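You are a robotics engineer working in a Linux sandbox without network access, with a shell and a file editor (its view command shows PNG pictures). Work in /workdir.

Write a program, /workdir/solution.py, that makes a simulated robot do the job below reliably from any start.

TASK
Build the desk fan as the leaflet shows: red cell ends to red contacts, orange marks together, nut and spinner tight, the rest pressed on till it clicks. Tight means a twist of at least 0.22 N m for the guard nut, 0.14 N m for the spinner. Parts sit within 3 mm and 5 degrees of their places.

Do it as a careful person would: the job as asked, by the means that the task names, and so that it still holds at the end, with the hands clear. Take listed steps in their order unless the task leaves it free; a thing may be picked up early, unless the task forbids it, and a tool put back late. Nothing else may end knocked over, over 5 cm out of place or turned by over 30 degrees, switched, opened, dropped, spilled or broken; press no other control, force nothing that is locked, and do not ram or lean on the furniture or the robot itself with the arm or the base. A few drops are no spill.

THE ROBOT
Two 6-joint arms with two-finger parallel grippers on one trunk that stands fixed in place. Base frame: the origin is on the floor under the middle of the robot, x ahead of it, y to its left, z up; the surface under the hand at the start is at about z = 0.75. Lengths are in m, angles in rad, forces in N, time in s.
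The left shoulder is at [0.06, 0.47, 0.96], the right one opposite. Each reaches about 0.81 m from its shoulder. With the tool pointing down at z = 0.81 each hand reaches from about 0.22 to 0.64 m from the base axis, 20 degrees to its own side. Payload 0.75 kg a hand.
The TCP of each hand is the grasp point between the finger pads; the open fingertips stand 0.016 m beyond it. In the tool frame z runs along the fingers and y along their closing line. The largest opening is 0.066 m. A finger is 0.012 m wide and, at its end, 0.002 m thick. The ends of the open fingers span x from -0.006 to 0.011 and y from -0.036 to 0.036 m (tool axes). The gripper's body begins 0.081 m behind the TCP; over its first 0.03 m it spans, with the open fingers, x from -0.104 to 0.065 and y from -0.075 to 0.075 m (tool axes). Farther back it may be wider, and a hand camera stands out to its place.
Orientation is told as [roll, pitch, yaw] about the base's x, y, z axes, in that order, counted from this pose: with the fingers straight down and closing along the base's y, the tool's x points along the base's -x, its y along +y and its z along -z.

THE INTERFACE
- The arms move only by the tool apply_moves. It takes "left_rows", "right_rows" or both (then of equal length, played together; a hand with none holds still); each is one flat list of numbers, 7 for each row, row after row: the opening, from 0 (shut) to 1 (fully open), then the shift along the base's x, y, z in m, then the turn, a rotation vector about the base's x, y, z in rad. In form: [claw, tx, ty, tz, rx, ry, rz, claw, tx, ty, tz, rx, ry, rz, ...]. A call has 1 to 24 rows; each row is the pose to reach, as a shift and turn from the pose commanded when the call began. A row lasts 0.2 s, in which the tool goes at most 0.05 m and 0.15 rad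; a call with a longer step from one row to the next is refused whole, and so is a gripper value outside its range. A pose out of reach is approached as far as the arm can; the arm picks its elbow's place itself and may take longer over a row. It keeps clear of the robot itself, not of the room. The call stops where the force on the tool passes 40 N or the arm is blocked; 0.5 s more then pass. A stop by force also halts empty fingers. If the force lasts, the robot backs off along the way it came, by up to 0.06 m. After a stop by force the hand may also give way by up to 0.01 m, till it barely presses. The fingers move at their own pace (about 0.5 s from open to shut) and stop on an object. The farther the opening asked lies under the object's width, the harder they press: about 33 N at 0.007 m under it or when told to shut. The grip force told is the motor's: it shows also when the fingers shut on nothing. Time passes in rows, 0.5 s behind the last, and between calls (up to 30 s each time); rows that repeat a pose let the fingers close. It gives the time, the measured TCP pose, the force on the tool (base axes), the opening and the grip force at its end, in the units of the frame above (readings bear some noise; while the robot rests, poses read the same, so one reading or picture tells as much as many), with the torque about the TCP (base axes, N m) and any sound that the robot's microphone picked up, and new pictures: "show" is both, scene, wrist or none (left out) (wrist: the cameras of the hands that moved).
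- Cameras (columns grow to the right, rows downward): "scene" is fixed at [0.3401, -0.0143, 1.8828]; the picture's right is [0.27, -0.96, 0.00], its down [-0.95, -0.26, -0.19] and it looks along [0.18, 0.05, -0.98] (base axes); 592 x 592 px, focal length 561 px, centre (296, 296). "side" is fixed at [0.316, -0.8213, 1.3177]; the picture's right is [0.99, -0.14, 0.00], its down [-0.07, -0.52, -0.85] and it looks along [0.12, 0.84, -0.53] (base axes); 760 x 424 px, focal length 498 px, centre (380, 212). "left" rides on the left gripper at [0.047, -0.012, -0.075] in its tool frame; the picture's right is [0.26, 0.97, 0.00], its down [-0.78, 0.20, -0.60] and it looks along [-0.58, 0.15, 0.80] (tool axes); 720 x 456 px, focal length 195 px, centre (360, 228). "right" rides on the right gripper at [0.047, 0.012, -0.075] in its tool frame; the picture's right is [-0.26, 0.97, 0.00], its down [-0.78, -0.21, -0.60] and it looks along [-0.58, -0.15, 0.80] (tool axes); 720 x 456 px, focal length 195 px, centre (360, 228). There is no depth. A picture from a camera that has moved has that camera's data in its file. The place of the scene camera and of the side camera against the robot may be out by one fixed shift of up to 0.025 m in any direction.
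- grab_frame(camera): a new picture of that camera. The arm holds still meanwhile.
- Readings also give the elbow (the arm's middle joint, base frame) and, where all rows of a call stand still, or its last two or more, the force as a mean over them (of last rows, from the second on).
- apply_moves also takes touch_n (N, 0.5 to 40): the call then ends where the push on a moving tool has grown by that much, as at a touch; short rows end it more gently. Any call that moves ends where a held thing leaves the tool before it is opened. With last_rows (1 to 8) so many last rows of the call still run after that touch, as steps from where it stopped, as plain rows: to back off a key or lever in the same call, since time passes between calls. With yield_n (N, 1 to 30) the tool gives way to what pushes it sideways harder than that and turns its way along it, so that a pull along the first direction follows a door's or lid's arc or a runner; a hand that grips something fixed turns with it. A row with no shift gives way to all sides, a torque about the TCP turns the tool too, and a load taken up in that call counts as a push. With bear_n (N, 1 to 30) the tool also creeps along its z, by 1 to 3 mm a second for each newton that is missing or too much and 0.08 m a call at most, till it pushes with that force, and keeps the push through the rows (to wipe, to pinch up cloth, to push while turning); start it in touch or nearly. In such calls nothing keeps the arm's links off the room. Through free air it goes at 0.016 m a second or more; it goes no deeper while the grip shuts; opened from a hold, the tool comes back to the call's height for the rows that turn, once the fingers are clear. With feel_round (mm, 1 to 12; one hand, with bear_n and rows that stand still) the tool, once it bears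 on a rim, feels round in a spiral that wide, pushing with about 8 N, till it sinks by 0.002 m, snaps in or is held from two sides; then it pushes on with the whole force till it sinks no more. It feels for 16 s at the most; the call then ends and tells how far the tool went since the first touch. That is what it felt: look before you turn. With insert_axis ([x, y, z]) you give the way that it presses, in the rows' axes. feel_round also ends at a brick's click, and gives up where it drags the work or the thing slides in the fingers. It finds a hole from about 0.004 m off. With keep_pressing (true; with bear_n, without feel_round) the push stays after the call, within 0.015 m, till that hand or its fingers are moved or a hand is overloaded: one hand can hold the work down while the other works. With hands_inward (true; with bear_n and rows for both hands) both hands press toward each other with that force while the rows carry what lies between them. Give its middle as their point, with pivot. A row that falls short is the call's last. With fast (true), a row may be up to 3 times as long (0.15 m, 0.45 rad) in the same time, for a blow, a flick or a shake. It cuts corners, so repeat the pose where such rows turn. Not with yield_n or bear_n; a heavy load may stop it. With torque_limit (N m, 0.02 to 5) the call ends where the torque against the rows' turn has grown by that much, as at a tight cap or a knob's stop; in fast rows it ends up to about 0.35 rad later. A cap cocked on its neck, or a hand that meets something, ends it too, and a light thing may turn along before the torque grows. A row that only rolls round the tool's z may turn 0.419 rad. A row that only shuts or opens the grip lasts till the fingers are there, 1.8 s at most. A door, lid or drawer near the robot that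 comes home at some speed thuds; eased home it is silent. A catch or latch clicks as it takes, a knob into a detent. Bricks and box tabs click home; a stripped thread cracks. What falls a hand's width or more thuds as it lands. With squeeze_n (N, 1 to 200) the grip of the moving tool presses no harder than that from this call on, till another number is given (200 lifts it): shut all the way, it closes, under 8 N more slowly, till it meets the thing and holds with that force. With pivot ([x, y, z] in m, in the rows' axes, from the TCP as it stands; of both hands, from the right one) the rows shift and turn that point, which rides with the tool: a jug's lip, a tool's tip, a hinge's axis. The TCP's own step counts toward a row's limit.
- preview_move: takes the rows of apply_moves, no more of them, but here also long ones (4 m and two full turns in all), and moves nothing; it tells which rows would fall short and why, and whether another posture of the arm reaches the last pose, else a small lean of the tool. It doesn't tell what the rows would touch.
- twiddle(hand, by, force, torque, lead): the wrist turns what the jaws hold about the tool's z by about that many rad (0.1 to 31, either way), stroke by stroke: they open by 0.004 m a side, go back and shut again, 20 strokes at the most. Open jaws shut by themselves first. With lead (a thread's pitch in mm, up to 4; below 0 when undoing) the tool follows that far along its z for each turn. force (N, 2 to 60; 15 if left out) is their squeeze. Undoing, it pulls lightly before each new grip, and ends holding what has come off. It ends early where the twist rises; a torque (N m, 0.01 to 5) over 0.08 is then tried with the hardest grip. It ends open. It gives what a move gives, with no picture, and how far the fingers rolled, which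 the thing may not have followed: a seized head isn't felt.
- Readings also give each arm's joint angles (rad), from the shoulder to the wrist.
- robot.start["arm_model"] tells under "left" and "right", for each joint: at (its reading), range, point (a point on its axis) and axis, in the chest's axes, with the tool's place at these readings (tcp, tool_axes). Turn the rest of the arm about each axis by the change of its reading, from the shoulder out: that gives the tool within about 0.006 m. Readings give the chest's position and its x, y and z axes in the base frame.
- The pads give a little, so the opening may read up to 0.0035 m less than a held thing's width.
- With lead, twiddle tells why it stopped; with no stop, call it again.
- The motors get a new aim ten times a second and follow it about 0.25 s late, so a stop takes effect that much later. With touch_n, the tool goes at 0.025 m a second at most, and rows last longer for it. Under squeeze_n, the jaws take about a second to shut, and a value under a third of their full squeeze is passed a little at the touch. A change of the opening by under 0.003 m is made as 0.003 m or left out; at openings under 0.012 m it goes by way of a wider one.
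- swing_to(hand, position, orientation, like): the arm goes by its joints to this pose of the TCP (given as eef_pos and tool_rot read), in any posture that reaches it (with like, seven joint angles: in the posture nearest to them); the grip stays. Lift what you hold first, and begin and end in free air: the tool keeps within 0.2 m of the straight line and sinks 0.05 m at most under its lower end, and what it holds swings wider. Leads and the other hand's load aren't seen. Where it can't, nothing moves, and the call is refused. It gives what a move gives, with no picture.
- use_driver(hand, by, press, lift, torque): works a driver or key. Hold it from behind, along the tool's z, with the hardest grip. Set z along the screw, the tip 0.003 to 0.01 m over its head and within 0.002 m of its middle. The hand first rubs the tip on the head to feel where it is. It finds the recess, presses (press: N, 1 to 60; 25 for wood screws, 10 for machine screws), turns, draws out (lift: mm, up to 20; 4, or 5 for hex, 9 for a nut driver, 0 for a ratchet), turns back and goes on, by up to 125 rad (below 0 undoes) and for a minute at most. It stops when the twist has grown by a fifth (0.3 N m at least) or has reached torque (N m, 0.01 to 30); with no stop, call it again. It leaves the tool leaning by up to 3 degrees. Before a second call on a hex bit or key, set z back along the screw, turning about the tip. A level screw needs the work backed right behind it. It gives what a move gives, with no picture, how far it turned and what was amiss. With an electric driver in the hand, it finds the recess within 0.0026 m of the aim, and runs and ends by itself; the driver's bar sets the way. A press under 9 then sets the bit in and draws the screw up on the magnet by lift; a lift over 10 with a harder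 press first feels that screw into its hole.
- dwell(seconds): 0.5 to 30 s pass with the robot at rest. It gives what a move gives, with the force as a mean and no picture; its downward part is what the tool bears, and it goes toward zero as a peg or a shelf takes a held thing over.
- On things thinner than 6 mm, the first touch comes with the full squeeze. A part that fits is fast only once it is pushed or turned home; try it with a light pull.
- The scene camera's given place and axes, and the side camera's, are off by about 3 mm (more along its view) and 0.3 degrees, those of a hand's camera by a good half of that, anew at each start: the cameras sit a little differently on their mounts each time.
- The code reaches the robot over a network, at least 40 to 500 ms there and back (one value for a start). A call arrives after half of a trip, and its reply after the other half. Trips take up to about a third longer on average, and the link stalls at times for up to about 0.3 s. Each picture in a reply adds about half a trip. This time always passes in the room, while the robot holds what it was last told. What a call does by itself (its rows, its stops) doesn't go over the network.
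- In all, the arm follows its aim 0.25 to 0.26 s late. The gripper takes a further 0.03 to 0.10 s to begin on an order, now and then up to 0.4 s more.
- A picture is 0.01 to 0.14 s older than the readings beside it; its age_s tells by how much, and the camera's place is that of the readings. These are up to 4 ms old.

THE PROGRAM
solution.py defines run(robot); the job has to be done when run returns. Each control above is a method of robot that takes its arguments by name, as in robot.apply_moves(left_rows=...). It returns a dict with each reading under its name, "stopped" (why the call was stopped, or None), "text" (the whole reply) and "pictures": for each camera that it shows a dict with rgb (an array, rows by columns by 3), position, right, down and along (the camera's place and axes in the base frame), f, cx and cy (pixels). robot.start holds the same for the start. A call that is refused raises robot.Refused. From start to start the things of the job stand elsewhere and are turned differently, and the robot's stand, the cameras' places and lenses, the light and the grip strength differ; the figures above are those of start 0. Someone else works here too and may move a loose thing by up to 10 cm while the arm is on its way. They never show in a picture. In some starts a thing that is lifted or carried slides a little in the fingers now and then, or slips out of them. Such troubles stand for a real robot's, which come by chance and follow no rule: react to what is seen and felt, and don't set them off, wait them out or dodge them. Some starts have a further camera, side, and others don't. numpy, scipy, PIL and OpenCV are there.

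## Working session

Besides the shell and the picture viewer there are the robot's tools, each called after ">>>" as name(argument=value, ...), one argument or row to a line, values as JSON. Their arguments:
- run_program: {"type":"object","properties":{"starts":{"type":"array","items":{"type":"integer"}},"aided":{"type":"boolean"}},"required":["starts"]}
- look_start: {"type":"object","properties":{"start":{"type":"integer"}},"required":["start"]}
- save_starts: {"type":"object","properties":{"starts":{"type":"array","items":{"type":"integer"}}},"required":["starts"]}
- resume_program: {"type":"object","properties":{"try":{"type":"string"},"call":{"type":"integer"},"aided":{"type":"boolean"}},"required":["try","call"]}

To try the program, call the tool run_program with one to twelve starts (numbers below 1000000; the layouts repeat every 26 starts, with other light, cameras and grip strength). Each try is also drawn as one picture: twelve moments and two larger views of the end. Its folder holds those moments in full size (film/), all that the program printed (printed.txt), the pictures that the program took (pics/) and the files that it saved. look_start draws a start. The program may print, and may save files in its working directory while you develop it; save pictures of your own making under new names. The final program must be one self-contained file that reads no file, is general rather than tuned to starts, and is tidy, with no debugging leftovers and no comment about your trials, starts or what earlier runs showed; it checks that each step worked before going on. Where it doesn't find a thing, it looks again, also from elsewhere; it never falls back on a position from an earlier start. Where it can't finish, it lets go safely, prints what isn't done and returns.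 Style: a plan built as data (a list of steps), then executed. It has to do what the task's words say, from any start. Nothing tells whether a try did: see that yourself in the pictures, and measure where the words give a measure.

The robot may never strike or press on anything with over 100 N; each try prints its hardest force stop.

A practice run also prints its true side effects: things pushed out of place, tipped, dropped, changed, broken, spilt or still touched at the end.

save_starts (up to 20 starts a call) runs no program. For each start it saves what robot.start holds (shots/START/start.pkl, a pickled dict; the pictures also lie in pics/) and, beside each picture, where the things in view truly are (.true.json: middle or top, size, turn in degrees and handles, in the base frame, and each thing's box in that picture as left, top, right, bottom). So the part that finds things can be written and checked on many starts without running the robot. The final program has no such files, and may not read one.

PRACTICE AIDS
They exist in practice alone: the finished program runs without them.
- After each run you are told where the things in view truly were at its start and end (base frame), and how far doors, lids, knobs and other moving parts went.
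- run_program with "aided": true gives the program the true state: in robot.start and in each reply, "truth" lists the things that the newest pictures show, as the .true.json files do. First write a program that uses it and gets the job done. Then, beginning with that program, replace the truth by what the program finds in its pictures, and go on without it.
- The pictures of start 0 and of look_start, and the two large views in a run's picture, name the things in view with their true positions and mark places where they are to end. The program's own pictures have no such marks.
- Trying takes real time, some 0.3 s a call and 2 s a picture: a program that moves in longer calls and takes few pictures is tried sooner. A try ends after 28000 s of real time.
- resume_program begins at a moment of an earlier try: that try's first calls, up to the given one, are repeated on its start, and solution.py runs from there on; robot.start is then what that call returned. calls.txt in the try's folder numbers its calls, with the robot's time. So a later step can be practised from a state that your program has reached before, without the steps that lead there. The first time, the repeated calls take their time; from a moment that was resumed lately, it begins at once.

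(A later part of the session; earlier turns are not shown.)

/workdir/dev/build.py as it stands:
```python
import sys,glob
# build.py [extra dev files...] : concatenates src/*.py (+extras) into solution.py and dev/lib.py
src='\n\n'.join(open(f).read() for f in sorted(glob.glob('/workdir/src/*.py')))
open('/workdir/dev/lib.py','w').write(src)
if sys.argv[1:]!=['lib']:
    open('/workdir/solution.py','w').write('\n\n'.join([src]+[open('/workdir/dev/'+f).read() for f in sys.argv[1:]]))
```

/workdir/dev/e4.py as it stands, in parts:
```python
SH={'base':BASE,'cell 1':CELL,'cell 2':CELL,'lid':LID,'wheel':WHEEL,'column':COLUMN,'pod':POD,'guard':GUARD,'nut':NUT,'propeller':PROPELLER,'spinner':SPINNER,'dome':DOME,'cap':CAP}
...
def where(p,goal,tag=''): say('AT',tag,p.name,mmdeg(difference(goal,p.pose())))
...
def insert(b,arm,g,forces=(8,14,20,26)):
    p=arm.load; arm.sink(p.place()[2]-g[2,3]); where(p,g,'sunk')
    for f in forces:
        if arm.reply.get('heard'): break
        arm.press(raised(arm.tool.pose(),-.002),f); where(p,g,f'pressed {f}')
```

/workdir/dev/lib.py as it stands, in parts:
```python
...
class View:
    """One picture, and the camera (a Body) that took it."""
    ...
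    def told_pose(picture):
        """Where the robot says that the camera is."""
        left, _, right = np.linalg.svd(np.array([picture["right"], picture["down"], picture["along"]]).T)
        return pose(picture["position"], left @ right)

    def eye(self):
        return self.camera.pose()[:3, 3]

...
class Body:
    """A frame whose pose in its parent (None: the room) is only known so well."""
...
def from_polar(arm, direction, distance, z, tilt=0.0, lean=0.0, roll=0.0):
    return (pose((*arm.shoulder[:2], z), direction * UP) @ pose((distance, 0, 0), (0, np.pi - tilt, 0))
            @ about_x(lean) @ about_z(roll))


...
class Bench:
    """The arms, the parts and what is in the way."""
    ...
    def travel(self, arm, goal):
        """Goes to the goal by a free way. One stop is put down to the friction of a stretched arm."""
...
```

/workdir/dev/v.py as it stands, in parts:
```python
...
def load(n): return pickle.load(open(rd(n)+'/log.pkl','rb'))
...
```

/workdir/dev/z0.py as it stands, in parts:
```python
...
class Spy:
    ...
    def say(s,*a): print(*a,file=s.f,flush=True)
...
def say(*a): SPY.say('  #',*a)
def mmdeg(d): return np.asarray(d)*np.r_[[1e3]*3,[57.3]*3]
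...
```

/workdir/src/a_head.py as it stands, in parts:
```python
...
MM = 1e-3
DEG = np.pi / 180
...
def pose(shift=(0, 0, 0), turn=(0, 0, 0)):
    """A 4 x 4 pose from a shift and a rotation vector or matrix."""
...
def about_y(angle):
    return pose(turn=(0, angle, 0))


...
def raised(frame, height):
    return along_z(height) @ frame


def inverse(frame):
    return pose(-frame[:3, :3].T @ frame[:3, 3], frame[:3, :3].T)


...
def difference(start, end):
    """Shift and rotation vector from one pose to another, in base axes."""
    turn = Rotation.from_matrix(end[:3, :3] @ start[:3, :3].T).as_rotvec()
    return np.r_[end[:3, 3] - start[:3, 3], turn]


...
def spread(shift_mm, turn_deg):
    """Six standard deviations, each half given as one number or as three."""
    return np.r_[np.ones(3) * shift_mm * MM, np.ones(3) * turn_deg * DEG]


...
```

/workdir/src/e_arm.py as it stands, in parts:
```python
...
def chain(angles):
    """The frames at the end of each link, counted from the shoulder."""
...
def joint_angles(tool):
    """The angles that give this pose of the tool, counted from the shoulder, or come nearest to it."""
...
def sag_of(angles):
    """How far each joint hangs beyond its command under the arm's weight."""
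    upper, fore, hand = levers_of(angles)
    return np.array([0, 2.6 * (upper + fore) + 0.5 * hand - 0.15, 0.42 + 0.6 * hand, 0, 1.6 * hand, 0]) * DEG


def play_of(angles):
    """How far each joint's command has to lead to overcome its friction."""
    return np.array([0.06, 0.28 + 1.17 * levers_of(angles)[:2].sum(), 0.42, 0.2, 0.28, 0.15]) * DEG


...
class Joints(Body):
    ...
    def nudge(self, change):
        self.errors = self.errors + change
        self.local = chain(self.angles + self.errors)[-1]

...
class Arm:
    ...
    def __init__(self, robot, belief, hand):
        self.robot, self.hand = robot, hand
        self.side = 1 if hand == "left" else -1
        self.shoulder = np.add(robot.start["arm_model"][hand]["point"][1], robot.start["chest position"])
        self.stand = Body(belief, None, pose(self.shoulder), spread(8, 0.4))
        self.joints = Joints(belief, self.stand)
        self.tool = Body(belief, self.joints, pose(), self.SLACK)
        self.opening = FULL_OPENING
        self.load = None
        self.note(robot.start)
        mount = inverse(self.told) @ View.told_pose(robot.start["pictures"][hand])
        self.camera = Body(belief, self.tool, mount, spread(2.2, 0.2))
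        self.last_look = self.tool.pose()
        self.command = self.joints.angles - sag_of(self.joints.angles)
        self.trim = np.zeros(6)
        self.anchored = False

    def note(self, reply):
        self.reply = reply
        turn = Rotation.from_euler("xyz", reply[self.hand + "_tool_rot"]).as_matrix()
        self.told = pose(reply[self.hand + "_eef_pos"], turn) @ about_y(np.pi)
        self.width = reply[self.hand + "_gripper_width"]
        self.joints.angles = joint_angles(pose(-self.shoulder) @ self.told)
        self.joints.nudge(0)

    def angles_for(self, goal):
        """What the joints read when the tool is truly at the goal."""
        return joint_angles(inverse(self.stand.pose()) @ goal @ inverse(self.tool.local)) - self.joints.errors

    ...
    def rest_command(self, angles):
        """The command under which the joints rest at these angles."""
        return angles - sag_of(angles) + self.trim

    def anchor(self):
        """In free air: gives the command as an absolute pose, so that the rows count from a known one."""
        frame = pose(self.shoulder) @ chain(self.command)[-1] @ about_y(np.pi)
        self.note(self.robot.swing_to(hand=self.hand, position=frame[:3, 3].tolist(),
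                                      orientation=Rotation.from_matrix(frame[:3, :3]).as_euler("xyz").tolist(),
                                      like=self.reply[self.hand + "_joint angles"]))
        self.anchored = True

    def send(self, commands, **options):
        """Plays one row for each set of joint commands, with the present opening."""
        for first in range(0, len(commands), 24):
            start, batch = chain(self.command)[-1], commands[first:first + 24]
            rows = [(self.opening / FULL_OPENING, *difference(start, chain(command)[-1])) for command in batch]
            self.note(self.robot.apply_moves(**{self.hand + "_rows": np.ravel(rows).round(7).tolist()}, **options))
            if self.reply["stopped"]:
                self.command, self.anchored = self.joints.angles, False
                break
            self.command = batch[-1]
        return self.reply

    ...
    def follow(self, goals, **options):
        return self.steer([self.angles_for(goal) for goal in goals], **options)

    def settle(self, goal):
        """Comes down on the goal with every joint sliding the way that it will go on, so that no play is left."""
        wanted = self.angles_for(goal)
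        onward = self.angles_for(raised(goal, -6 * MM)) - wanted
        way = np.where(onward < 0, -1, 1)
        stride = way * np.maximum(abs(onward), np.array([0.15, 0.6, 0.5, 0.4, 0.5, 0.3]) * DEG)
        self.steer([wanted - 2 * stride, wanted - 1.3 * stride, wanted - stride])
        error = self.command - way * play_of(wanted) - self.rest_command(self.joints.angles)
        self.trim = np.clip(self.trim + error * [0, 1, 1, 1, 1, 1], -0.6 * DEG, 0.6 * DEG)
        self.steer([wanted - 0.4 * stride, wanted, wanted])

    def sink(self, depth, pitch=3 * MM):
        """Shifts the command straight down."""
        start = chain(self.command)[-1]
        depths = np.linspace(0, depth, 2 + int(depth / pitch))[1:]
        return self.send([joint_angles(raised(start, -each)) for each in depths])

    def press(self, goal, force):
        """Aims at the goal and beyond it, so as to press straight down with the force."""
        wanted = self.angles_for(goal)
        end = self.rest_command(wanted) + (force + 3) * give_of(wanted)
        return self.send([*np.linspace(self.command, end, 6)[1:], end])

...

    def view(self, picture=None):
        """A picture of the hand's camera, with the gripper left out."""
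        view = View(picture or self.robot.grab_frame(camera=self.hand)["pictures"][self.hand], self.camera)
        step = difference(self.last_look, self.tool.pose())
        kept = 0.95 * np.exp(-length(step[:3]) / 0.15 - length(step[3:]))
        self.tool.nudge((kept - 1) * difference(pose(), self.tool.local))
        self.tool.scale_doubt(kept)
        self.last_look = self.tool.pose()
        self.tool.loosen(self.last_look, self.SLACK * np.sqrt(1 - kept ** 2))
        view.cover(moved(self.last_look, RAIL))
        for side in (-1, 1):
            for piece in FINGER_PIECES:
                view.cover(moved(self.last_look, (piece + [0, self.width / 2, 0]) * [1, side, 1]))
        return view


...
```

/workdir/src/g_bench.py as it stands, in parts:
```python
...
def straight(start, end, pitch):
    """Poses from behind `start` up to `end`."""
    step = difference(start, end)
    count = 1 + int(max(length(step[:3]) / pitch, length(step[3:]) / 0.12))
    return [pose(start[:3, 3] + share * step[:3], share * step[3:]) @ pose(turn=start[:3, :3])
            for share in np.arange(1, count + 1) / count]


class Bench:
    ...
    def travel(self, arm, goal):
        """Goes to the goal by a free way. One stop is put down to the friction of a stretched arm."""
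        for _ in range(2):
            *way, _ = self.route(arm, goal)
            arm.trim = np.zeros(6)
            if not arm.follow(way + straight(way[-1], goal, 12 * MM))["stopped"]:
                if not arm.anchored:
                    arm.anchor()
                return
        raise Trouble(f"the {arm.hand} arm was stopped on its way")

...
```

```bash
cd /workdir && W=200 dev/L | grep -E 'miss|AT|TAKE|heard|stopped|CHECK|truth'
```

```text
  # miss [ 0.4 -1.3 -2.9 -0.1  0.1  0.2]
  # miss [ 1.2  0.9 -1.6  0.3 -0.   0.3]
  # miss [-0.6 -0.2 -0.9  0.   0.2  0.3]
  # miss [ 1.1 -0.4 -0.2  0.1 -0.2 -0.1]
  # miss [ 1.1 -0.2 -0.7  0.2  0.   0. ]
  # miss [ 1.3 -0.4 -0.5  0.4  0.  -0.2]
  # miss [ 0.1 -0.8 -0.4  0.  -0.2 -0.1]
  # miss [ 0.8  1.1  0.5  0.2 -0.1 -0.1]
  # miss [ 1.  -2.5  0.2 -0.2 -0.3  0.1]
  # miss [ 2.2  0.1  0.8  0.2 -0.2 -0.2]
  # CHECKPOINT surveyed 28 86.70_0.0621_0.0841
  # TAKE base left 0.69 [-37.4 593.2 775.    0.   -0.  -67.1]
  #   vs truth base[-0.1 -0.1 -0. ] [0.564, 0.05, 0.763] z[0.75, 0.776] y-90.0 t0
  # miss travel [ 1.   1.7 -1.1  0.   0.1 -0.1] trim [0. 0. 0. 0. 0. 0.]
  # miss settled [ 0.3  0.5 -0.8  0.1  0.1 -0. ] trim [ 0.  -0.2 -0.3  0.   0.1 -0.1]
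  # miss sunk [0.5 0.6 1.2 0.2 0.1 0.2] trim [ 0.  -0.2 -0.3  0.   0.1 -0.1]
  # miss closed [ 3.7 -1.7  8.3 -0.2 -0.6  0. ] trim [ 0.  -0.2 -0.3  0.   0.1 -0.1]
  #   vs truth base[-0.8  0.9  2.1] [0.561, 0.054, 0.776] z[0.759, 0.793] y-87.0 t3
39 t=111.5  l=(24,[0.0,-237.3,-43.4,90.6,-0.8,-0.1,-23.0]) -> p=[524.0, 106.4, 890.7] F=[-4.8, 3.5, -1.2] Mz=-0.04 w=0.0 g=26.0 {'stopped': 'stopped in row 5 (left hand): the held thing left the tool;
  # AT settled base [ 0.1 -0.7  4.  -0.   0.3  0.2]
  # AT down base [ 2.4 -2.1 -1.1 -0.3 -0.2  0.4]
  #   vs truth base[-235.4  -72.2   -0. ]
  # CHECKPOINT base put 51 132.90_0.3009_0.0837
  # TAKE cell 1 left 0.1 [-43.9 528.4 770.5   0.    0.  -52.1]
  #   vs truth cell 1[ 0.8  0.2 -0. ] [0.441, 0.104, 0.759] z[0.75, 0.768] y8.0 t0
  # miss travel [ 2.3  4.8  0.2 -0.1 -0.2 -0.1] trim [0. 0. 0. 0. 0. 0.]
  # miss settled [ 2.1 -0.6  1.1 -0.1 -0.4  0. ] trim [ 0.   0.2 -0.6  0.2  0.6 -0.3]
  # miss sunk [-1.3  2.8 -4.   1.   0.5  0.3] trim [ 0.   0.2 -0.6  0.2  0.6 -0.3]
  # miss closed [-1.3  2.9 -3.1  1.1  0.6  0.3] trim [ 0.   0.2 -0.6  0.2  0.6 -0.3]
  #   vs truth cell 1[ 0.1  0.7 -0.5] [0.443, 0.104, 0.792] z[0.782, 0.802] y8.0 t5
  #   vs truth base[-235.3  -72.1   -0. ] cell 1[ 0.8 -0.3 -0.2] [0.348, -0.016, 0.799] z[0.788, 0.809] y-110.0 t5
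  # AT settled cell 1 [-2.4  1.1 14.   0.5  0.3 -0.2]
  # AT sunk cell 1 [-2.1  1.3  3.   0.6  0.4 -0.1]
  # AT pressed 8 cell 1 [-5.   6.3 -5.2  1.8  1.  -0.2]
  # AT pressed 14 cell 1 [-5.1  6.1 -6.   2.   1.3 -0.2]
  # AT pressed 20 cell 1 [-5.2  5.9 -6.1  2.1  1.2 -0.2]
69 t=167.2  l=(6,[0.0,-3.4,5.9,-11.8,1.4,0.7,-0.0]) -> p=[340.8, -21.0, 766.0] F=[2.0, -5.3, 1.8] Mz=0.02 w=16.6 g=33.0 {'stopped': 'stopped in row 6 (left hand): the force on the tool passed its limi
  # AT pressed 26 cell 1 [-5.   6.2 -5.8  2.3  1.2 -0.4]
  #   vs truth base[-239.4  -67.9   -0. ] cell 1[-0.1 -0.7  5. ] [0.345, -0.011, 0.759] z[0.75, 0.768] y-110.0 t1
  # TAKE cell 2 left 0.07 [  3.  402.7 770.5   0.    0.   51.4]
  #   vs truth cell 2[ 0.4 -0.3  0. ] [0.462, 0.491, 0.759] z[0.75, 0.768] y132.0 t0
  # miss travel [-1.5  0.1 -1.   0.1  0.  -0.3] trim [0. 0. 0. 0. 0. 0.]
  # miss settled [ 0.9 -1.3  0.3 -0.1  0.  -0. ] trim [ 0.  -0.1  0.  -0.1  0.2  0.2]
  # miss sunk [ 0.3  0.1  1.  -0.1 -0.1  0.1] trim [ 0.  -0.1  0.  -0.1  0.2  0.2]
  # miss closed [-0.1 -0.6  1.1 -0.   0.1  0.2] trim [ 0.  -0.1  0.  -0.1  0.2  0.2]
  #   vs truth cell 2[ 0.8  0.1 -1.1] [0.462, 0.49, 0.788] z[0.779, 0.797] y131.0 t0
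  #   vs truth base[-241.   -67.4   -0. ] cell 2[-0.3  1.1 -1. ] [0.272, 0.012, 0.802] z[0.792, 0.812] y-110.0 t2
  # AT settled cell 2 [-1.2  0.3 18.2 -0.1 -0.  -0. ]
  # AT sunk cell 2 [-1.5  1.5 -0.3  0.1 -0.   0. ]
  # AT pressed 8 cell 2 [-4.1  7.  -7.3  1.2  0.5 -0.1]
  # AT pressed 14 cell 2 [-4.3  7.  -7.5  1.1  0.6 -0. ]
  # AT pressed 20 cell 2 [-4.6  7.3 -7.8  1.1  0.7  0. ]
  # AT pressed 26 cell 2 [-4.9  7.6 -9.   1.1  0.7  0.1]
  #   vs truth base[-241.7  -66.5   -0. ] cell 2[ 3.9 -6.8  5. ] [0.267, 0.022, 0.759] z[0.75, 0.768] y-110.0 t0
  # CHECKPOINT cells in 100 225.30_0.2643_0.0836
```

```bash
cd /workdir && W=330 dev/L | sed -n '/^29 /,/^58 /p' | grep -v -E 'tool moved|vs truth' | sed 's/position.*->//'
```

```text
29 t=92.5  l=(24,[66.0,335.1,-144.1,3.4,-4.1,2.3,92.4]) -> p=[395.9, 72.8, 1049.4] F=[-14.9, 17.4, -10.5] Mz=-0.06 w=65.9 g=0.0  [3.5s]
30 t=97.8  l=(22,[66.0,134.4,27.1,-230.0,-1.1,0.2,24.6]) -> p=[532.3, 102.7, 821.5] F=[4.3, -3.6, 4.1] Mz=-0.01 w=65.9 g=0.2  [3.6s]
  # look  base:0.85 cell 1:0.62 lid:0.74 wheel:0.73 guard:0.76 dome:0.84
  # miss travel [ 1.   1.7 -1.1  0.   0.1 -0.1] trim [0. 0. 0. 0. 0. 0.]
32 t=100.1  l=(3,[17.0,0.5,-3.5,-17.4,-0.4,-0.3,-0.1]) -> p=[529.9, 98.6, 801.5] F=[-9.4, 7.3, 3.1] Mz=0.05 w=17.0 g=0.1  [1.3s]
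33 t=101.6  l=(3,[17.0,2.0,2.3,-4.9,0.3,-0.3,0.4]) -> p=[531.8, 101.1, 795.8] F=[-20.1, 16.2, 2.8] Mz=-0.02 w=17.0 g=0.1  [1.0s]
  # miss settled [ 0.3  0.5 -0.8  0.1  0.1 -0. ] trim [ 0.  -0.2 -0.3  0.   0.1 -0.1]
34 t=104.0  l=(7,[17.0,-0.0,0.0,-20.2,-0.0,-0.0,0.0]) -> p=[532.1, 101.1, 776.7] F=[-13.0, 10.2, 2.6] Mz=0.01 w=17.0 g=0.2  [1.5s]
  # miss sunk [0.5 0.6 1.2 0.2 0.1 0.2] trim [ 0.  -0.2 -0.3  0.   0.1 -0.1]
35 t=105.6  l=(3,[17.0,2.9,-3.0,12.8,-0.7,-0.7,-0.0]) -> p=[534.8, 99.0, 784.0] F=[5.6, -4.1, 1.1] Mz=-0.03 w=17.0 g=0.0  [1.6s]
36 t=106.9  l=(1,[0.0,0.0,0.0,0.0,0.0,0.0,0.0]) squeeze_n=200 -> p=[535.2, 98.8, 784.0] F=[-0.5, -0.6, 0.5] Mz=-0.05 w=1.5 g=32.7  [1.2s]
  # miss closed [ 3.7 -1.7  8.3 -0.2 -0.6  0. ] trim [ 0.  -0.2 -0.3  0.   0.1 -0.1]
37 t=108.4  l=(3,[0.0,-2.6,-0.6,36.6,-0.4,-0.2,-0.1]) -> p=[527.8, 104.1, 797.9] F=[4.9, -2.9, -10.4] Mz=0.01 w=1.5 g=33.4  [1.5s]
  # look  base:0.89 cell 1:0.58 cell 2:0.75 wheel:0.73 guard:0.60
  # tilt 2.5
39 t=111.5  l=(24,[0.0,-237.3,-43.4,90.6,-0.8,-0.1,-23.0]) -> p=[524.0, 106.4, 890.7] F=[-4.8, 3.5, -1.2] Mz=-0.04 w=0.0 g=26.0 {'stopped': 'stopped in row 5 (left hand): the held thing left the tool; the commanded pose is now the measured one', 'stopped in row 5 (left hand)': 'the held thing left the tool; the commanded pose is
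40 t=117.2  l=(24,[0.0,-226.1,-53.2,-61.8,-3.0,-1.3,-24.0]) -> p=[297.1, 53.7, 842.0] F=[1.8, -2.6, 5.3] Mz=-0.03 w=0.0 g=25.9  [3.5s]
41 t=118.6  l=(2,[0.0,-0.0,-0.1,-18.2,-0.0,0.1,-0.1]) -> p=[297.5, 52.8, 823.6] F=[1.3, -2.7, 4.3] Mz=0.0 w=0.0 g=26.0  [0.7s]
42 t=119.8 swing_to hand=left  p=[295.6, 57.7, 806.1] F=[-4.4, 6.9, 3.0] Mz=-0.02 w=0.0 g=25.7  [1.2s]
43 t=121.3  l=(3,[0.0,1.0,-2.6,-12.1,-0.3,-0.4,-0.2]) -> p=[298.6, 53.7, 795.4] F=[-0.9, 2.3, 2.7] Mz=0.03 w=0.0 g=25.7  [0.8s]
44 t=122.8  l=(3,[0.0,-0.5,1.3,-6.9,0.0,0.4,0.2]) -> p=[297.0, 53.8, 787.5] F=[-4.0, 6.5, 3.5] Mz=-0.09 w=0.0 g=26.2  [0.8s]
  # AT settled base [ 0.1 -0.7  4.  -0.   0.3  0.2]
45 t=124.3  l=(3,[0.0,-0.0,0.0,-7.0,-0.0,-0.0,0.0]) -> p=[298.7, 52.4, 782.1] F=[1.9, -2.7, 4.6] Mz=0.05 w=0.0 g=26.1  [0.8s]
  # AT down base [ 2.4 -2.1 -1.1 -0.3 -0.2  0.4]
46 t=125.8  l=(3,[0.0,3.9,-5.8,9.4,-1.1,-0.7,0.3]) -> p=[298.9, 52.1, 782.5] F=[-4.4, 7.7, -1.4] Mz=0.04 w=0.0 g=26.1  [0.8s]
47 t=127.2  l=(1,[15.0,0.0,0.0,0.0,0.0,0.0,0.0]) -> p=[299.6, 51.6, 783.3] F=[-4.5, 8.4, -1.2] Mz=0.06 w=15.2 g=0.0  [1.5s]
48 t=129.2  l=(5,[15.0,2.3,-2.5,50.5,-0.8,-0.7,0.2]) -> p=[300.6, 51.1, 824.3] F=[0.6, 1.2, -7.7] Mz=0.03 w=15.2 g=0.1  [1.1s]
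49 t=130.7  l=(1,[66.0,0.0,0.0,0.0,0.0,0.0,0.0]) -> p=[300.5, 51.0, 825.1] F=[0.9, -0.3, -6.7] Mz=-0.08 w=65.9 g=0.2  [0.8s]
  # look  base:0.00 cell 1:0.84 lid:0.72 guard:0.59 dome:0.94 cap:0.80
51 t=132.9 dwell seconds=0.5 ->  [0.9s]
  # CHECKPOINT base put 51 132.90_0.3009_0.0837
  # TAKE cell 1 left 0.1 [-43.9 528.4 770.5   0.    0.  -52.1]
52 t=135.9  l=(10,[66.0,137.8,50.4,-27.1,4.7,0.9,0.5]) -> p=[442.7, 99.1, 814.4] F=[3.0, -2.3, 4.3] Mz=-0.04 w=65.9 g=0.2  [1.9s]
  # look  cell 1:0.85 wheel:0.77 column:0.73 pod:0.23 guard:0.64
  # miss travel [ 2.3  4.8  0.2 -0.1 -0.2 -0.1] trim [0. 0. 0. 0. 0. 0.]
54 t=138.1  l=(3,[32.0,0.4,-3.7,-18.3,-0.7,0.0,-0.1]) -> p=[440.1, 92.5, 794.4] F=[0.1, -0.8, 4.4] Mz=0.07 w=31.8 g=0.1  [1.0s]
55 t=139.7  l=(3,[32.0,1.4,3.0,-6.7,0.7,0.0,0.4]) -> p=[443.0, 93.5, 789.4] F=[2.3, -2.5, 4.3] Mz=0.07 w=31.8 g=0.1  [0.9s]
  # miss settled [ 2.1 -0.6  1.1 -0.1 -0.4  0. ] trim [ 0.   0.2 -0.6  0.2  0.6 -0.3]
56 t=142.0  l=(7,[32.0,0.0,-0.0,-18.6,-0.0,-0.0,0.0]) -> p=[439.6, 96.9, 766.5] F=[-12.0, 11.1, 5.1] Mz=-0.02 w=31.8 g=0.1  [1.6s]
  # miss sunk [-1.3  2.8 -4.   1.   0.5  0.3] trim [ 0.   0.2 -0.6  0.2  0.6 -0.3]
57 t=143.5  l=(3,[32.0,1.0,-1.3,7.2,0.1,-0.1,0.2]) -> p=[439.4, 97.2, 767.2] F=[-6.3, 6.6, -0.5] Mz=-0.01 w=31.8 g=0.0  [1.4s]
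58 t=144.8  l=(1,[0.0,0.0,0.0,0.0,0.0,0.0,0.0]) squeeze_n=200 -> p=[439.6, 97.0, 767.4] F=[-3.2, 2.4, 0.6] Mz=0.07 w=17.0 g=33.1  [0.9s]
```

```bash
cd /workdir && cat > dev/e6.py <<'E'
def main(robot):
    b=Bench(robot,SH); D=[]; a=b.arms[1]; rng=np.random.default_rng(1)
    b.travel(a,from_polar(a,55*DEG,.50,.92)); c0=a.command.copy()
    def rec(tag): D.append((tag,a.command.copy(),a.joints.angles.copy(),{k:v for k,v in a.reply.items() if k.startswith('right')}))
    for i in range(50):
        c=c0+(-1)**i*rng.uniform(1,2,6)*DEG*[.3,1,1,1,1,1]; a.send([(a.command+c)/2,c,c,c]); rec('r')
    for i in range(6):
        b.travel(a,from_polar(a,55*DEG,.53,.90)); rec('t')
        for j in range(6): a.sink(.007); a.send([a.command]*2); rec('s')
    pickle.dump(D,open('D.pkl','wb'))
E
python dev/build.py z0.py e4.py e6.py
```

```text
(no output)
```

>>> run_program(
  starts=[0],
  aided=true,
)

```text
start 0: the program ran to its end; ended at 212 s after 131 calls; force stops 0; side effects: none; picture: runs/021_start0/film.png
truly, at the start (base frame, m): desk fan base middle [0.564, 0.05, 0.763], turned -90.0 degrees; deep guard middle [0.651, 0.242, 0.772], turned -178.0 degrees; propeller middle [0.572, -0.34, 0.761], turned 130.0 degrees; battery cell middle [0.441, 0.104, 0.759], turned 8.0 degrees; battery cell middle [0.462, 0.491, 0.759], turned 132.0 degrees; base lid middle [0.722, 0.431, 0.763], turned -112.0 degrees; speed wheel middle [0.421, 0.296, 0.759], turned 41.0 degrees; column middle [0.459, -0.015, 0.793], turned 161.0 degrees; motor pod middle [0.467, -0.091, 0.8], turned -134.0 degrees; guard nut middle [0.381, -0.283, 0.758], turned 36.0 degrees; spinner middle [0.399, -0.211, 0.758], turned -51.0 degrees; domed guard middle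 [0.678, -0.115, 0.771], turned -88.0 degrees; hub cap middle [0.298, 0.277, 0.759], turned -157.0 degrees; cell rest middle [0.513, 0.19, 0.754], turned -90.0 degrees; cell rest middle [0.513, 0.295, 0.754], turned -90.0 degrees
truly, at the end (base frame, m): desk fan base middle [0.564, 0.05, 0.763], turned -90.0 degrees; deep guard middle [0.651, 0.242, 0.772], turned -178.0 degrees; propeller middle [0.572, -0.34, 0.761], turned 130.0 degrees; battery cell middle [0.441, 0.104, 0.759], turned 8.0 degrees; battery cell middle [0.462, 0.491, 0.759], turned 132.0 degrees; base lid middle [0.722, 0.431, 0.763], turned -112.0 degrees; speed wheel middle [0.421, 0.296, 0.759], turned 41.0 degrees; column middle [0.459, -0.015, 0.793], turned 161.0 degrees; motor pod middle [0.467, -0.091, 0.8], turned -134.0 degrees; guard nut middle [0.381, -0.283, 0.758], turned 36.0 degrees; spinner middle [0.399, -0.211, 0.758], turned -51.0 degrees; domed guard middle [0.678, -0.115, 0.771], turned -88.0 degrees; hub cap middle [0.298, 0.277, 0.759], turned -157.0 degrees; cell rest middle [0.513, 0.19, 0.754], turned -90.0 degrees; cell rest middle [0.513, 0.295, 0.754], turned -90.0 degrees
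```

```bash
cd /workdir && cat > dev/t15.py <<'E'
import sys; sys.path.insert(0,'dev'); from lib import *; import pickle
np.set_printoptions(precision=2,suppress=True,linewidth=200,sign=' ',floatmode='fixed')
D=pickle.load(open('runs/021_start0/D.pkl','rb'))
R=[d for d in D if d[0]=='r']; C=np.array([d[1] for d in R]); Q=np.array([d[2] for d in R]); L=C-Q
for k in (0,1): print(L[k::2].mean(0)/DEG, L[k::2].std(0)/DEG); L[k::2]-=L[k::2].mean(0)
X=np.array([difference(chain(c)[-1],chain(c-l)[-1]) for c,l in zip(C,L)]); print('cart',X.std(0)*np.r_[[1e3]*3,[57.3]*3],abs(X).max(0)*np.r_[[1e3]*3,[57.3]*3])
print(np.corrcoef(L.T))
Rm=[Rotation.from_matrix((chain(c)[-1]@about_y(np.pi))[:3,:3]) for c in C]
E=np.array([r.as_euler('xyz') for r in Rm]); print('round',[np.corrcoef((E.round(2)-E)[:,i],X[:,3+i])[0,1] for i in range(3)])
for d in D[50:71]: print(d[0],(d[1]-d[2]+sag_of(d[2]))/DEG,d[3].get('right_mean force'))
E
python dev/t15.py
```

```text
[ 0.18 -0.40 -0.04  0.17  0.15  0.12] [ 0.15  0.27  0.46  0.12  0.27  0.17]
[-0.07 -2.06 -0.70 -0.09 -0.26 -0.09] [ 0.18  0.32  0.48  0.11  0.33  0.24]
cart [ 1.49  1.29  1.49  0.17  0.14  0.12] [ 2.89  2.94  4.88  0.42  0.39  0.22]
[[ 1.00 -0.08  0.13 -0.31 -0.03  0.82]
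 [-0.08  1.00 -0.82  0.10  0.43 -0.03]
 [ 0.13 -0.82  1.00 -0.08 -0.74  0.11]
 [-0.31  0.10 -0.08  1.00 -0.02 -0.44]
 [-0.03  0.43 -0.74 -0.02  1.00  0.03]
 [ 0.82 -0.03  0.11 -0.44  0.03  1.00]]
round [np.float64(-0.08575870232250027), np.float64(0.09247165705369968), np.float64(-0.19438912209195106)]
t [-0.00  0.75  0.58  0.32 -0.17 -0.16] None
s [ 0.03  0.80  0.25  0.20 -0.01 -0.11] [0.21, 0.31, 4.02]
s [ 0.03  1.01 -0.11  0.20  0.03 -0.05] [2.6, 3.35, 4.15]
s [ 0.04  1.06 -0.09  0.20  0.19  0.00] [1.49, 2.07, 4.56]
s [ 0.06  0.89  0.40  0.20 -0.25  0.02] [0.74, 1.02, 4.29]
s [ 0.07  0.98  0.30  0.20 -0.12  0.03] [1.95, 2.25, 4.52]
s [ 0.04  1.04  0.02  0.21  0.10 -0.01] [1.41, 2.19, 4.38]
t [-0.15  0.27 -0.27 -0.03  0.16 -0.37] [-3.3, -4.13, -2.78]
s [-0.15  0.62  0.14  0.03  0.05 -0.32] [4.0, 6.29, 3.45]
s [-0.11  0.85  0.14 -0.03 -0.08 -0.33] [-0.63, -0.97, 3.44]
s [-0.09  0.91  0.31 -0.03 -0.13 -0.37] [1.31, 1.52, 4.9]
s [-0.09  1.07 -0.07 -0.03  0.03 -0.30] [1.85, 3.04, 4.31]
s [-0.10  1.03  0.08  0.03 -0.03 -0.28] [1.32, 2.5, 4.25]
s [-0.09  1.14  0.06  0.03  0.00 -0.26] [1.05, 2.66, 4.69]
t [-0.02  0.93 -0.39 -0.20  0.22 -0.10] [-10.38, -14.04, -1.72]
s [ 0.01  0.71  0.39 -0.20 -0.28 -0.07] [-1.75, -1.98, 3.06]
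s [-0.04  0.70  0.75 -0.08 -0.28 -0.14] [1.66, 2.45, 4.63]
s [-0.03  0.60  0.58 -0.08 -0.12 -0.13] [-0.8, -0.59, 3.95]
s [ 0.01  0.90  0.52 -0.09 -0.25 -0.09] [1.21, 2.14, 4.9]
s [ 0.05  0.87  0.32 -0.09 -0.14 -0.17] [-0.78, -0.98, 3.83]
s [ 0.02  0.83  0.36 -0.09 -0.03 -0.19] [1.5, 2.19, 4.61]
```

```bash
cd /workdir && cat >> dev/t15.py <<'E'
S=np.array([difference(chain(a)[-1],chain(b)[-1]) for a,b in zip(C[:-1],C[1:])]); k=np.r_[[1e3]*3,[57.3]*3]
np.set_printoptions(precision=1)
for i in range(1,26): print('@',S[i-1]*k,X[i]*k*[1,1,1,10,10,10],np.array(R[i][3]['right_mean force']))
E
python dev/t15.py | grep '^@'
```

```text
@ [30.1  9.9 43.4  5.8 -7.7  2.6] [-0.5  0.2  0.5  0.5  0.6  1.1] [ 0.7  1.6 -5.7]
@ [-28.3 -11.1 -42.9  -5.9   7.2  -2.5] [-0.4 -2.0 -2.0 -2.6  2.0 -1.1] [-0.9 -1.9  2.7]
@ [27.5 11.5 42.6  5.6 -7.2  3.2] [ 0.9 -0.7  0.0  1.5 -1.1 -0.1] [ 1.5  2.3 -5.6]
@ [-29.1 -11.9 -43.2  -5.8   7.2  -3.6] [ 0.8  0.0  0.7 -0.3 -1.3  1.2] [ 1.5  1.6  3.5]
@ [31.0 10.3 41.3  5.4 -7.5  3.5] [ 1.6 -0.1  0.0 -1.0 -0.5 -1.0] [ 1.2  1.8 -5.7]
@ [-29.1 -13.0 -39.1  -5.7   7.4  -3.6] [-0.9 -1.6 -1.0 -1.5  0.6  1.7] [-0.1 -0.5  2.5]
@ [28.9 13.9 41.6  6.1 -7.4  3.4] [-0.7 -1.9 -1.4 -0.6  0.9 -0.1] [ 1.2  2.4 -5.8]
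@ [-31.0 -12.1 -45.2  -5.7   8.0  -3.5] [-1.0 -1.5  1.5  0.5  1.9 -0.0] [ 0.1 -0.0  3.0]
@ [31.9 13.2 43.8  5.7 -8.4  3.4] [-2.0 -0.5  2.5 -1.1  0.6  0.5] [ 1.3  3.1 -5.4]
@ [-32.7 -14.1 -36.6  -5.6   8.2  -2.8] [-2.7 -0.2 -0.9 -3.6  3.0 -1.8] [-0.9 -1.6  2.2]
@ [31.5 11.8 41.1  5.3 -8.2  2.8] [-2.1 -0.2  0.3 -0.2  1.1  1.7] [ 0.5  1.4 -5.6]
@ [-30.6 -11.9 -44.4  -5.9   7.7  -3.1] [-0.3  0.5  1.3  1.4 -0.2  1.4] [ 1.2  1.2  3.4]
@ [30.9 13.6 46.0  6.9 -7.6  2.5] [-0.8 -1.3  0.1 -1.9  1.6 -1.4] [ 0.5  1.3 -5.9]
@ [-31.0 -13.2 -44.1  -6.4   7.5  -1.9] [ 0.1 -1.5  1.0 -0.1 -0.0  1.6] [ 0.9  1.0  3.2]
@ [28.3 11.4 36.2  5.4 -6.4  2.2] [-1.1 -0.4  3.4  2.5 -3.9  0.1] [ 2.7  4.2 -5.0]
@ [-27.9 -10.8 -38.8  -5.4   7.1  -2.6] [-1.3 -0.2  2.5  1.6  0.0  0.2] [ 1.6  1.4  3.4]
@ [30.9 12.2 45.2  6.1 -8.0  2.4] [ 1.2 -1.7  2.3  1.5 -1.2 -0.8] [ 1.9  2.7 -5.5]
@ [-29.6 -10.3 -41.4  -5.8   7.0  -2.3] [-0.8  1.5  0.0  1.5  0.1 -1.5] [ 0.6  0.2  3.4]
@ [28.6  9.1 34.6  5.1 -6.6  2.7] [-1.7  0.6 -2.0 -2.1  0.2 -1.9] [ 1.2  1.8 -6.3]
@ [-30.5 -12.0 -41.8  -5.9   7.5  -2.5] [-1.0 -0.1 -0.6 -2.9 -0.1  1.1] [-0.6 -1.8  2.4]
@ [28.0 11.9 41.9  5.7 -7.2  2.7] [ 0.4  0.3 -0.9  0.9  0.0  0.2] [ 0.5  1.1 -5.8]
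@ [-30.4 -11.2 -41.6  -5.6   7.6  -3.3] [-1.3  0.9 -2.5  1.9  0.7  1.9] [ 0.6  0.8  3.4]
@ [31.5  9.0 43.1  5.5 -7.7  2.7] [ 1.4  0.3  0.7  4.2 -3.2  1.9] [ 3.0  4.2 -4.7]
@ [-29.0  -7.4 -40.8  -5.0   7.4  -2.0] [-0.6  0.0  0.1 -1.4 -2.8  0.6] [ 1.4  1.8  3.3]
@ [30.9  6.8 41.2  4.8 -7.7  2.6] [ 2.4  1.1  2.3  1.8 -0.6  0.6] [ 3.4  4.3 -4.6]
```

```bash
cd /workdir && cat >> dev/t15.py <<'E'
np.set_printoptions(precision=2)
Jn=np.array([d[3]['right_joint angles'] for d in R])[:,[0,1,3,4,5,6]]
print('% joints-pose',(Jn-Q).std(0)/DEG,(Jn+Q).std(0)/DEG)
P=np.array([chain(c)[-1][:3,3] for c in C])+[.06,-.47,.96]
for name,V,Y in (('abs',P,X[:,:3]),('step',S[:,:3],X[1:,:3]),('step d',S[:,:3],np.diff(X[:,:3],axis=0))):
  for i in range(3):
    per=np.arange(1,30,.01)*1e-3; a=abs((np.exp(2j*np.pi*V[:,i]/per[:,None])*Y[:,i]).mean(1))/Y[:,i].std(); print('%',name,i,per[a.argmax()].round(5),a.max().round(2))
print('% auto',np.array([[np.corrcoef(X[k:,i],X[:-k,i])[0,1] for i in range(6)] for k in(1,2)]).ravel())
E
python dev/t15.py | grep '^%'; python - <<'E'
import pickle; D=pickle.load(open('/workdir/runs/021_start0/D.pkl','rb')); print(D[3][3])
E
sed -n 5,7p runs/021_start0/calls.txt | cut -c1-400
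```

```text
% joints-pose [ 0.05  0.05  0.07  0.05  0.07  0.06] [ 0.76  1.52  2.47  2.86  2.63  2.88]
% abs 0 0.00344 0.19
% abs 1 0.00118 0.35
% abs 2 0.00106 0.22
% step 0 0.00115 0.34
% step 1 0.00123 0.29
% step 2 0.00746 0.28
% step d 0 0.00485 0.28
% step d 1 0.00165 0.4
% step d 2 0.00184 0.24
% auto [ 0.33  0.49  0.39 -0.01  0.07 -0.02  0.38  0.29  0.02 -0.03  0.13  0.04]
{'right_eef_pos': [0.3598, -0.0575, 0.9211], 'right_tool_rot': [-0.025, -0.038, 0.995], 'right_force': [0.2, 1.4, -6.4], 'right_mean force': [1.49, 2.27, -5.56], 'right_ft_torque': [-0.09, 0.15, -0.01], 'right_gripper_width': 0.0659, 'right_finger_force': 0.0, 'right_joint angles': [0.951, 0.555, 0.0, 1.227, -0.023, 1.321, -0.04], 'right_elbow': [0.181, -0.3, 1.1839], "right joints allow a turn about the tool's z of": [2.967, -2.967]}
5 12.3 s apply_moves
6 14.0 s apply_moves
7 15.7 s apply_moves
```

```bash
cd /workdir && cat > dev/t16.py <<'E'
import sys; sys.path.insert(0,'dev'); from lib import *; import pickle
np.set_printoptions(precision=2,suppress=True,linewidth=200,sign=' ',floatmode='fixed')
D=pickle.load(open('runs/019_start0/D.pkl','rb'))+pickle.load(open('runs/019_start7/D.pkl','rb'))
C=[];X=[]
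for c,e1,e2 in D:
    for s,e in((1,e1),(-1,e2)):
        cc=c+s*1.5*DEG; l=e*DEG+sag_of(cc)-s*play_of(cc); l[0]=0; C.append(cc); X.append(difference(chain(cc)[-1],chain(cc-l)[-1]))
X=np.array(X); print(X.std(0)*np.r_[[1e3]*3,[57.3]*3])
for nm,f,g in [('euler',lambda r:r.as_euler('xyz'),lambda v:Rotation.from_euler('xyz',v)),('rotvec',lambda r:r.as_rotvec(),Rotation.from_rotvec),('quat',lambda r:r.as_quat(),Rotation.from_quat)]:
  for post in (np.eye(4),about_y(np.pi)):
    Rm=Rotation.from_matrix([(chain(c)[-1]@post)[:3,:3] for c in C]); N=(g(f(Rm).round(2))*Rm.inv()).as_rotvec()
    print(nm,np.array([np.corrcoef(N[:,i],X[:,3+i])[0,1] for i in range(3)]))
print('same pose, other start',np.array([np.corrcoef(X[:36,i],X[36:,i])[0,1] for i in range(6)]))
E
python dev/t16.py
```

```text
[ 0.40  0.40  0.48  0.12  0.13  0.15]
euler [-0.07 -0.21  0.03]
euler [ 0.08 -0.09  0.07]
rotvec [-0.01  0.09  0.08]
rotvec [-0.02 -0.18  0.05]
quat [-0.03  0.15  0.06]
quat [-0.03  0.15  0.06]
same pose, other start [ 0.00  0.02 -0.19 -0.07 -0.18  0.32]
```

```bash
cd /workdir && python - <<'E'
s=open('src/e_arm.py').read()
a=s.index('    def anchor'); b=s.index('    def send')
s=s[:a]+'''    def swing(self, command):
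        """Gives the command as an absolute pose, which is more exact than rows are."""
        frame = pose(self.shoulder) @ chain(command)[-1] @ about_y(np.pi)
        self.note(self.robot.swing_to(hand=self.hand, position=frame[:3, 3].tolist(),
                                      orientation=Rotation.from_matrix(frame[:3, :3]).as_euler("xyz").tolist(),
                                      like=self.reply[self.hand + "_joint angles"]))
        self.command = self.joints.angles if self.reply["stopped"] else command
        return self.reply

'''+s[b:]
s=s.replace("self.command, self.anchored = self.joints.angles, False","self.command = self.joints.angles").replace("        self.anchored = False\n","")
a=s.index('    def settle'); b=s.index('    def press')
s=s[:a]+'''    def settle(self, goal):
        """Comes down on the goal with every joint sliding the way that it will go on, so that no play is left."""
        wanted = self.angles_for(goal)
        onward = self.angles_for(raised(goal, -5 * MM)) - wanted
        way = np.where(onward < 0, -1, 1)
        stride = way * np.maximum(abs(onward), np.array([0.15, 0.6, 0.6, 0.4, 0.5, 0.3]) * DEG)
        lead = way * play_of(wanted)
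        self.swing(self.rest_command(wanted - 2 * stride) + lead * [0, 1, 0, 0, 0, 0])
        self.swing(self.rest_command(wanted - stride) + lead)
        self.trim = np.clip(self.trim + (wanted - stride - self.joints.angles) * [0, 1, 1, 1, 1, 1], -DEG, DEG)
        return self.swing(self.rest_command(wanted) + lead)

    def sink(self, depth):
        """Goes on straight down."""
        return self.swing(joint_angles(raised(chain(self.command)[-1], -depth)))

'''+s[b:]
s=s.replace('''        mount = inverse(self.told) @ View.told_pose(robot.start["pictures"][hand])
        self.camera = Body(belief, self.tool, mount, spread(2.2, 0.2))''','''        self.mount = inverse(self.tool.pose()) @ View.told_pose(robot.start["pictures"][hand])
        self.camera = Body(belief, self.tool, self.mount, spread(2.2, 0.2))''')
a=s.index('    def note'); b=s.index('    def angles_for')
s=s[:a]+'''    def note(self, reply):
        self.reply = reply
        self.width = reply[self.hand + "_gripper_width"]
        turn = Rotation.from_euler("xyz", reply[self.hand + "_tool_rot"]).as_matrix()
        self.note_pose(pose(reply[self.hand + "_eef_pos"], turn) @ about_y(np.pi))

    def note_pose(self, told):
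        self.joints.angles = joint_angles(pose(-self.shoulder) @ told)
        self.joints.nudge(0)

'''+s[b:]
s=s.replace('''    def view(self, picture=None):''','''    def view(self):''').replace('''        view = View(picture or self.robot.grab_frame(camera=self.hand)["pictures"][self.hand], self.camera)
''','''        picture = self.robot.grab_frame(camera=self.hand)["pictures"][self.hand]
        self.note_pose(View.told_pose(picture) @ inverse(self.mount))
        view = View(picture, self.camera)
''')
open('src/e_arm.py','w').write(s)
s=open('src/g_bench.py').read()
s=s.replace('''            if not arm.follow(way + straight(way[-1], goal, 12 * MM))["stopped"]:
                if not arm.anchored:
                    arm.anchor()
''','''            if not arm.follow(way + straight(way[-1], goal, 12 * MM) + [goal, goal])["stopped"]:
''')
open('src/g_bench.py','w').write(s)
E
cat > dev/e6.py <<'E'
def main(robot):
    b=Bench(robot,SH); a=b.arms[1]; rng=np.random.default_rng(1)
    for rho,z,t in [(.42,.86,0),(.54,.86,0),(.51,.97,0),(.68,.86,35)]:
      for i in range(4):
        g=from_polar(a,(20+10*(i%2))*DEG,rho,z,t*DEG,rng.normal()*.03,rng.normal()*(t==0)); b.travel(a,raised(g,.022)); e0=mmdeg(difference(raised(g,.022),a.tool.pose()))
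        if i==0: T=a.tool.pose(); a.view(); say('@ view',mmdeg(difference(T,a.tool.pose())))
        a.settle(g); e1=mmdeg(difference(g,a.tool.pose())); a.sink(.015); e2=mmdeg(difference(raised(g,-.015),a.tool.pose())); say('@',e0[:3],e1[:3],e2[:5],a.trim/DEG)
E
python dev/build.py z0.py e4.py e6.py
```

```text
(no output)
```

>>> run_program(
  starts=[0],
  aided=true,
)

```text
start 0: the program ran to its end; ended at 147 s after 86 calls; force stops 0; side effects: none; picture: runs/022_start0/film.png
truly, at the start (base frame, m): desk fan base middle [0.564, 0.05, 0.763], turned -90.0 degrees; deep guard middle [0.651, 0.242, 0.772], turned -178.0 degrees; propeller middle [0.572, -0.34, 0.761], turned 130.0 degrees; battery cell middle [0.441, 0.104, 0.759], turned 8.0 degrees; battery cell middle [0.462, 0.491, 0.759], turned 132.0 degrees; base lid middle [0.722, 0.431, 0.763], turned -112.0 degrees; speed wheel middle [0.421, 0.296, 0.759], turned 41.0 degrees; column middle [0.459, -0.015, 0.793], turned 161.0 degrees; motor pod middle [0.467, -0.091, 0.8], turned -134.0 degrees; guard nut middle [0.381, -0.283, 0.758], turned 36.0 degrees; spinner middle [0.399, -0.211, 0.758], turned -51.0 degrees; domed guard middle [0.678, -0.115, 0.771], turned -88.0 degrees; hub cap middle [0.298, 0.277, 0.759], turned -157.0 degrees; cell rest middle [0.513, 0.19, 0.754], turned -90.0 degrees; cell rest middle [0.513, 0.295, 0.754], turned -90.0 degrees
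truly, at the end (base frame, m): desk fan base middle [0.564, 0.05, 0.763], turned -90.0 degrees; deep guard middle [0.651, 0.242, 0.772], turned -178.0 degrees; propeller middle [0.572, -0.34, 0.761], turned 130.0 degrees; battery cell middle [0.441, 0.104, 0.759], turned 8.0 degrees; battery cell middle [0.462, 0.491, 0.759], turned 132.0 degrees; base lid middle [0.722, 0.431, 0.763], turned -112.0 degrees; speed wheel middle [0.421, 0.296, 0.759], turned 41.0 degrees; column middle [0.459, -0.015, 0.793], turned 161.0 degrees; motor pod middle [0.467, -0.091, 0.8], turned -134.0 degrees; guard nut middle [0.381, -0.283, 0.758], turned 36.0 degrees; spinner middle [0.399, -0.211, 0.758], turned -51.0 degrees; domed guard middle [0.678, -0.115, 0.771], turned -88.0 degrees; hub cap middle [0.298, 0.277, 0.759], turned -157.0 degrees; desk fan leaflet middle [0.904, 0.096, 0.883], turned -87.0 degrees; cell rest middle [0.513, 0.19, 0.754], turned -90.0 degrees; cell rest middle [0.513, 0.295, 0.754], turned -90.0 degrees
```

```bash
cd /workdir && dev/L | grep '@'
```

```text
  # @ view [-0.   0.4  0.2  0.   0.1 -0. ]
  # @ [ 0.1  1.7 -1.8] [ 0.8 -1.  -0.2] [ 0.8 -1.1 -0.2 -0.1  0.1] [ 0.  -0.1  0.1 -0.1 -0.1 -0.2]
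  # @ [ 0.8 -0.7  1.4] [ 0.4 -1.  -1.4] [ 0.3 -0.7 -0.2  0.  -0. ] [ 0.  -0.1  0.2  0.2 -0.  -0.2]
  # @ [ 2.6 -0.4  3. ] [ 0.1 -0.4 -0.3] [-0.3 -0.7  0.3  0.2 -0. ] [ 0.  -0.1  0.1  0.2  0.2 -0.2]
  # @ [0.8 0.6 2.5] [ 0.7 -1.1 -0.7] [ 0.5 -1.3 -0.1 -0.4  0.1] [ 0.   0.1 -0.1 -0.1  0.3 -0. ]
  # @ view [ 0.3 -0.1  0.   0.   0.1  0. ]
  # @ [-0.6 -2.  -1.5] [ 0.5 -0.7 -0.3] [-0.  -0.7 -0.1  0.1  0.1] [ 0.   0.  -0.   0.2  0.1  0.1]
  # @ [0.9 1.2 3. ] [ 0.4 -0.3 -0.5] [ 0.  -0.6 -0.2  0.2  0. ] [ 0.  -0.   0.1  0.2  0.   0.1]
  # @ [ 0.7 -0.1  1.1] [-0.2 -0.8 -0.1] [ 0.1 -0.8  0.5 -0.1 -0.1] [ 0.  -0.   0.   0.1  0.1 -0.2]
  # @ [ 1.5 -0.9  6.1] [-0.1 -0.4 -0.9] [ 0.  -0.4  0.1  0.   0.1] [ 0.  -0.2  0.3  0.1 -0.2 -0. ]
  # @ view [ 0.3 -0.2  0.1 -0.1  0.  -0. ]
  # @ [ 0.6 -0.5  1.3] [ 0.3 -1.6  1.9] [ 0.1 -2.3  1.7 -0.2 -0.3] [ 0.  -0.3 -0.1 -0.1  0.2  0.1]
  # @ [-0.6  1.   0.4] [ 0.4 -0.7  3.3] [-0.6 -0.7  1.9  0.3 -0.2] [ 0.  -0.5 -0.   0.2  0.1 -0.1]
  # @ [ 2.3  0.3 -2. ] [ 0.5 -0.8 -2.7] [ 0.6 -1.   0.7 -0.1  0. ] [ 0.  -1.  -0.2 -0.1  0.2  0. ]
  # @ [ 0.  -1.2  3.1] [ 0.2 -1.1  0.7] [ 0.2 -1.1  0.1  0.1 -0.4] [ 0.  -0.1  0.2  0.1 -0.   0. ]
  # @ view [ 0.1 -0.2 -0.3  0.1  0.1  0. ]
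  # @ [ 0.7 -0.1  1. ] [ 0.5 -1.1  0.5] [ 0.1 -0.7  0.6  0.1  0.4] [ 0.   0.1 -0.3  0.2  0.6 -0. ]
  # @ [-1.7  0.5  0.7] [ 0.3 -1.4 -1.4] [ 0.4 -0.7  0.1  0.1  0.4] [ 0.   0.2 -0.4  0.1  0.6  0. ]
  # @ [ 0.7 -0.9 -4.2] [ 0.4 -1.3  0.7] [ 0.4 -1.1  0.7  0.1  0. ] [ 0.   0.1 -0.3  0.   0.5  0.1]
  # @ [ 0.6  5.3 15. ] [ 0.5 -0.8 -0.9] [ 1.  -0.8 -0.3  0.2 -0.1] [ 0.  -0.   0.3 -0.1 -0.2  0.2]
```

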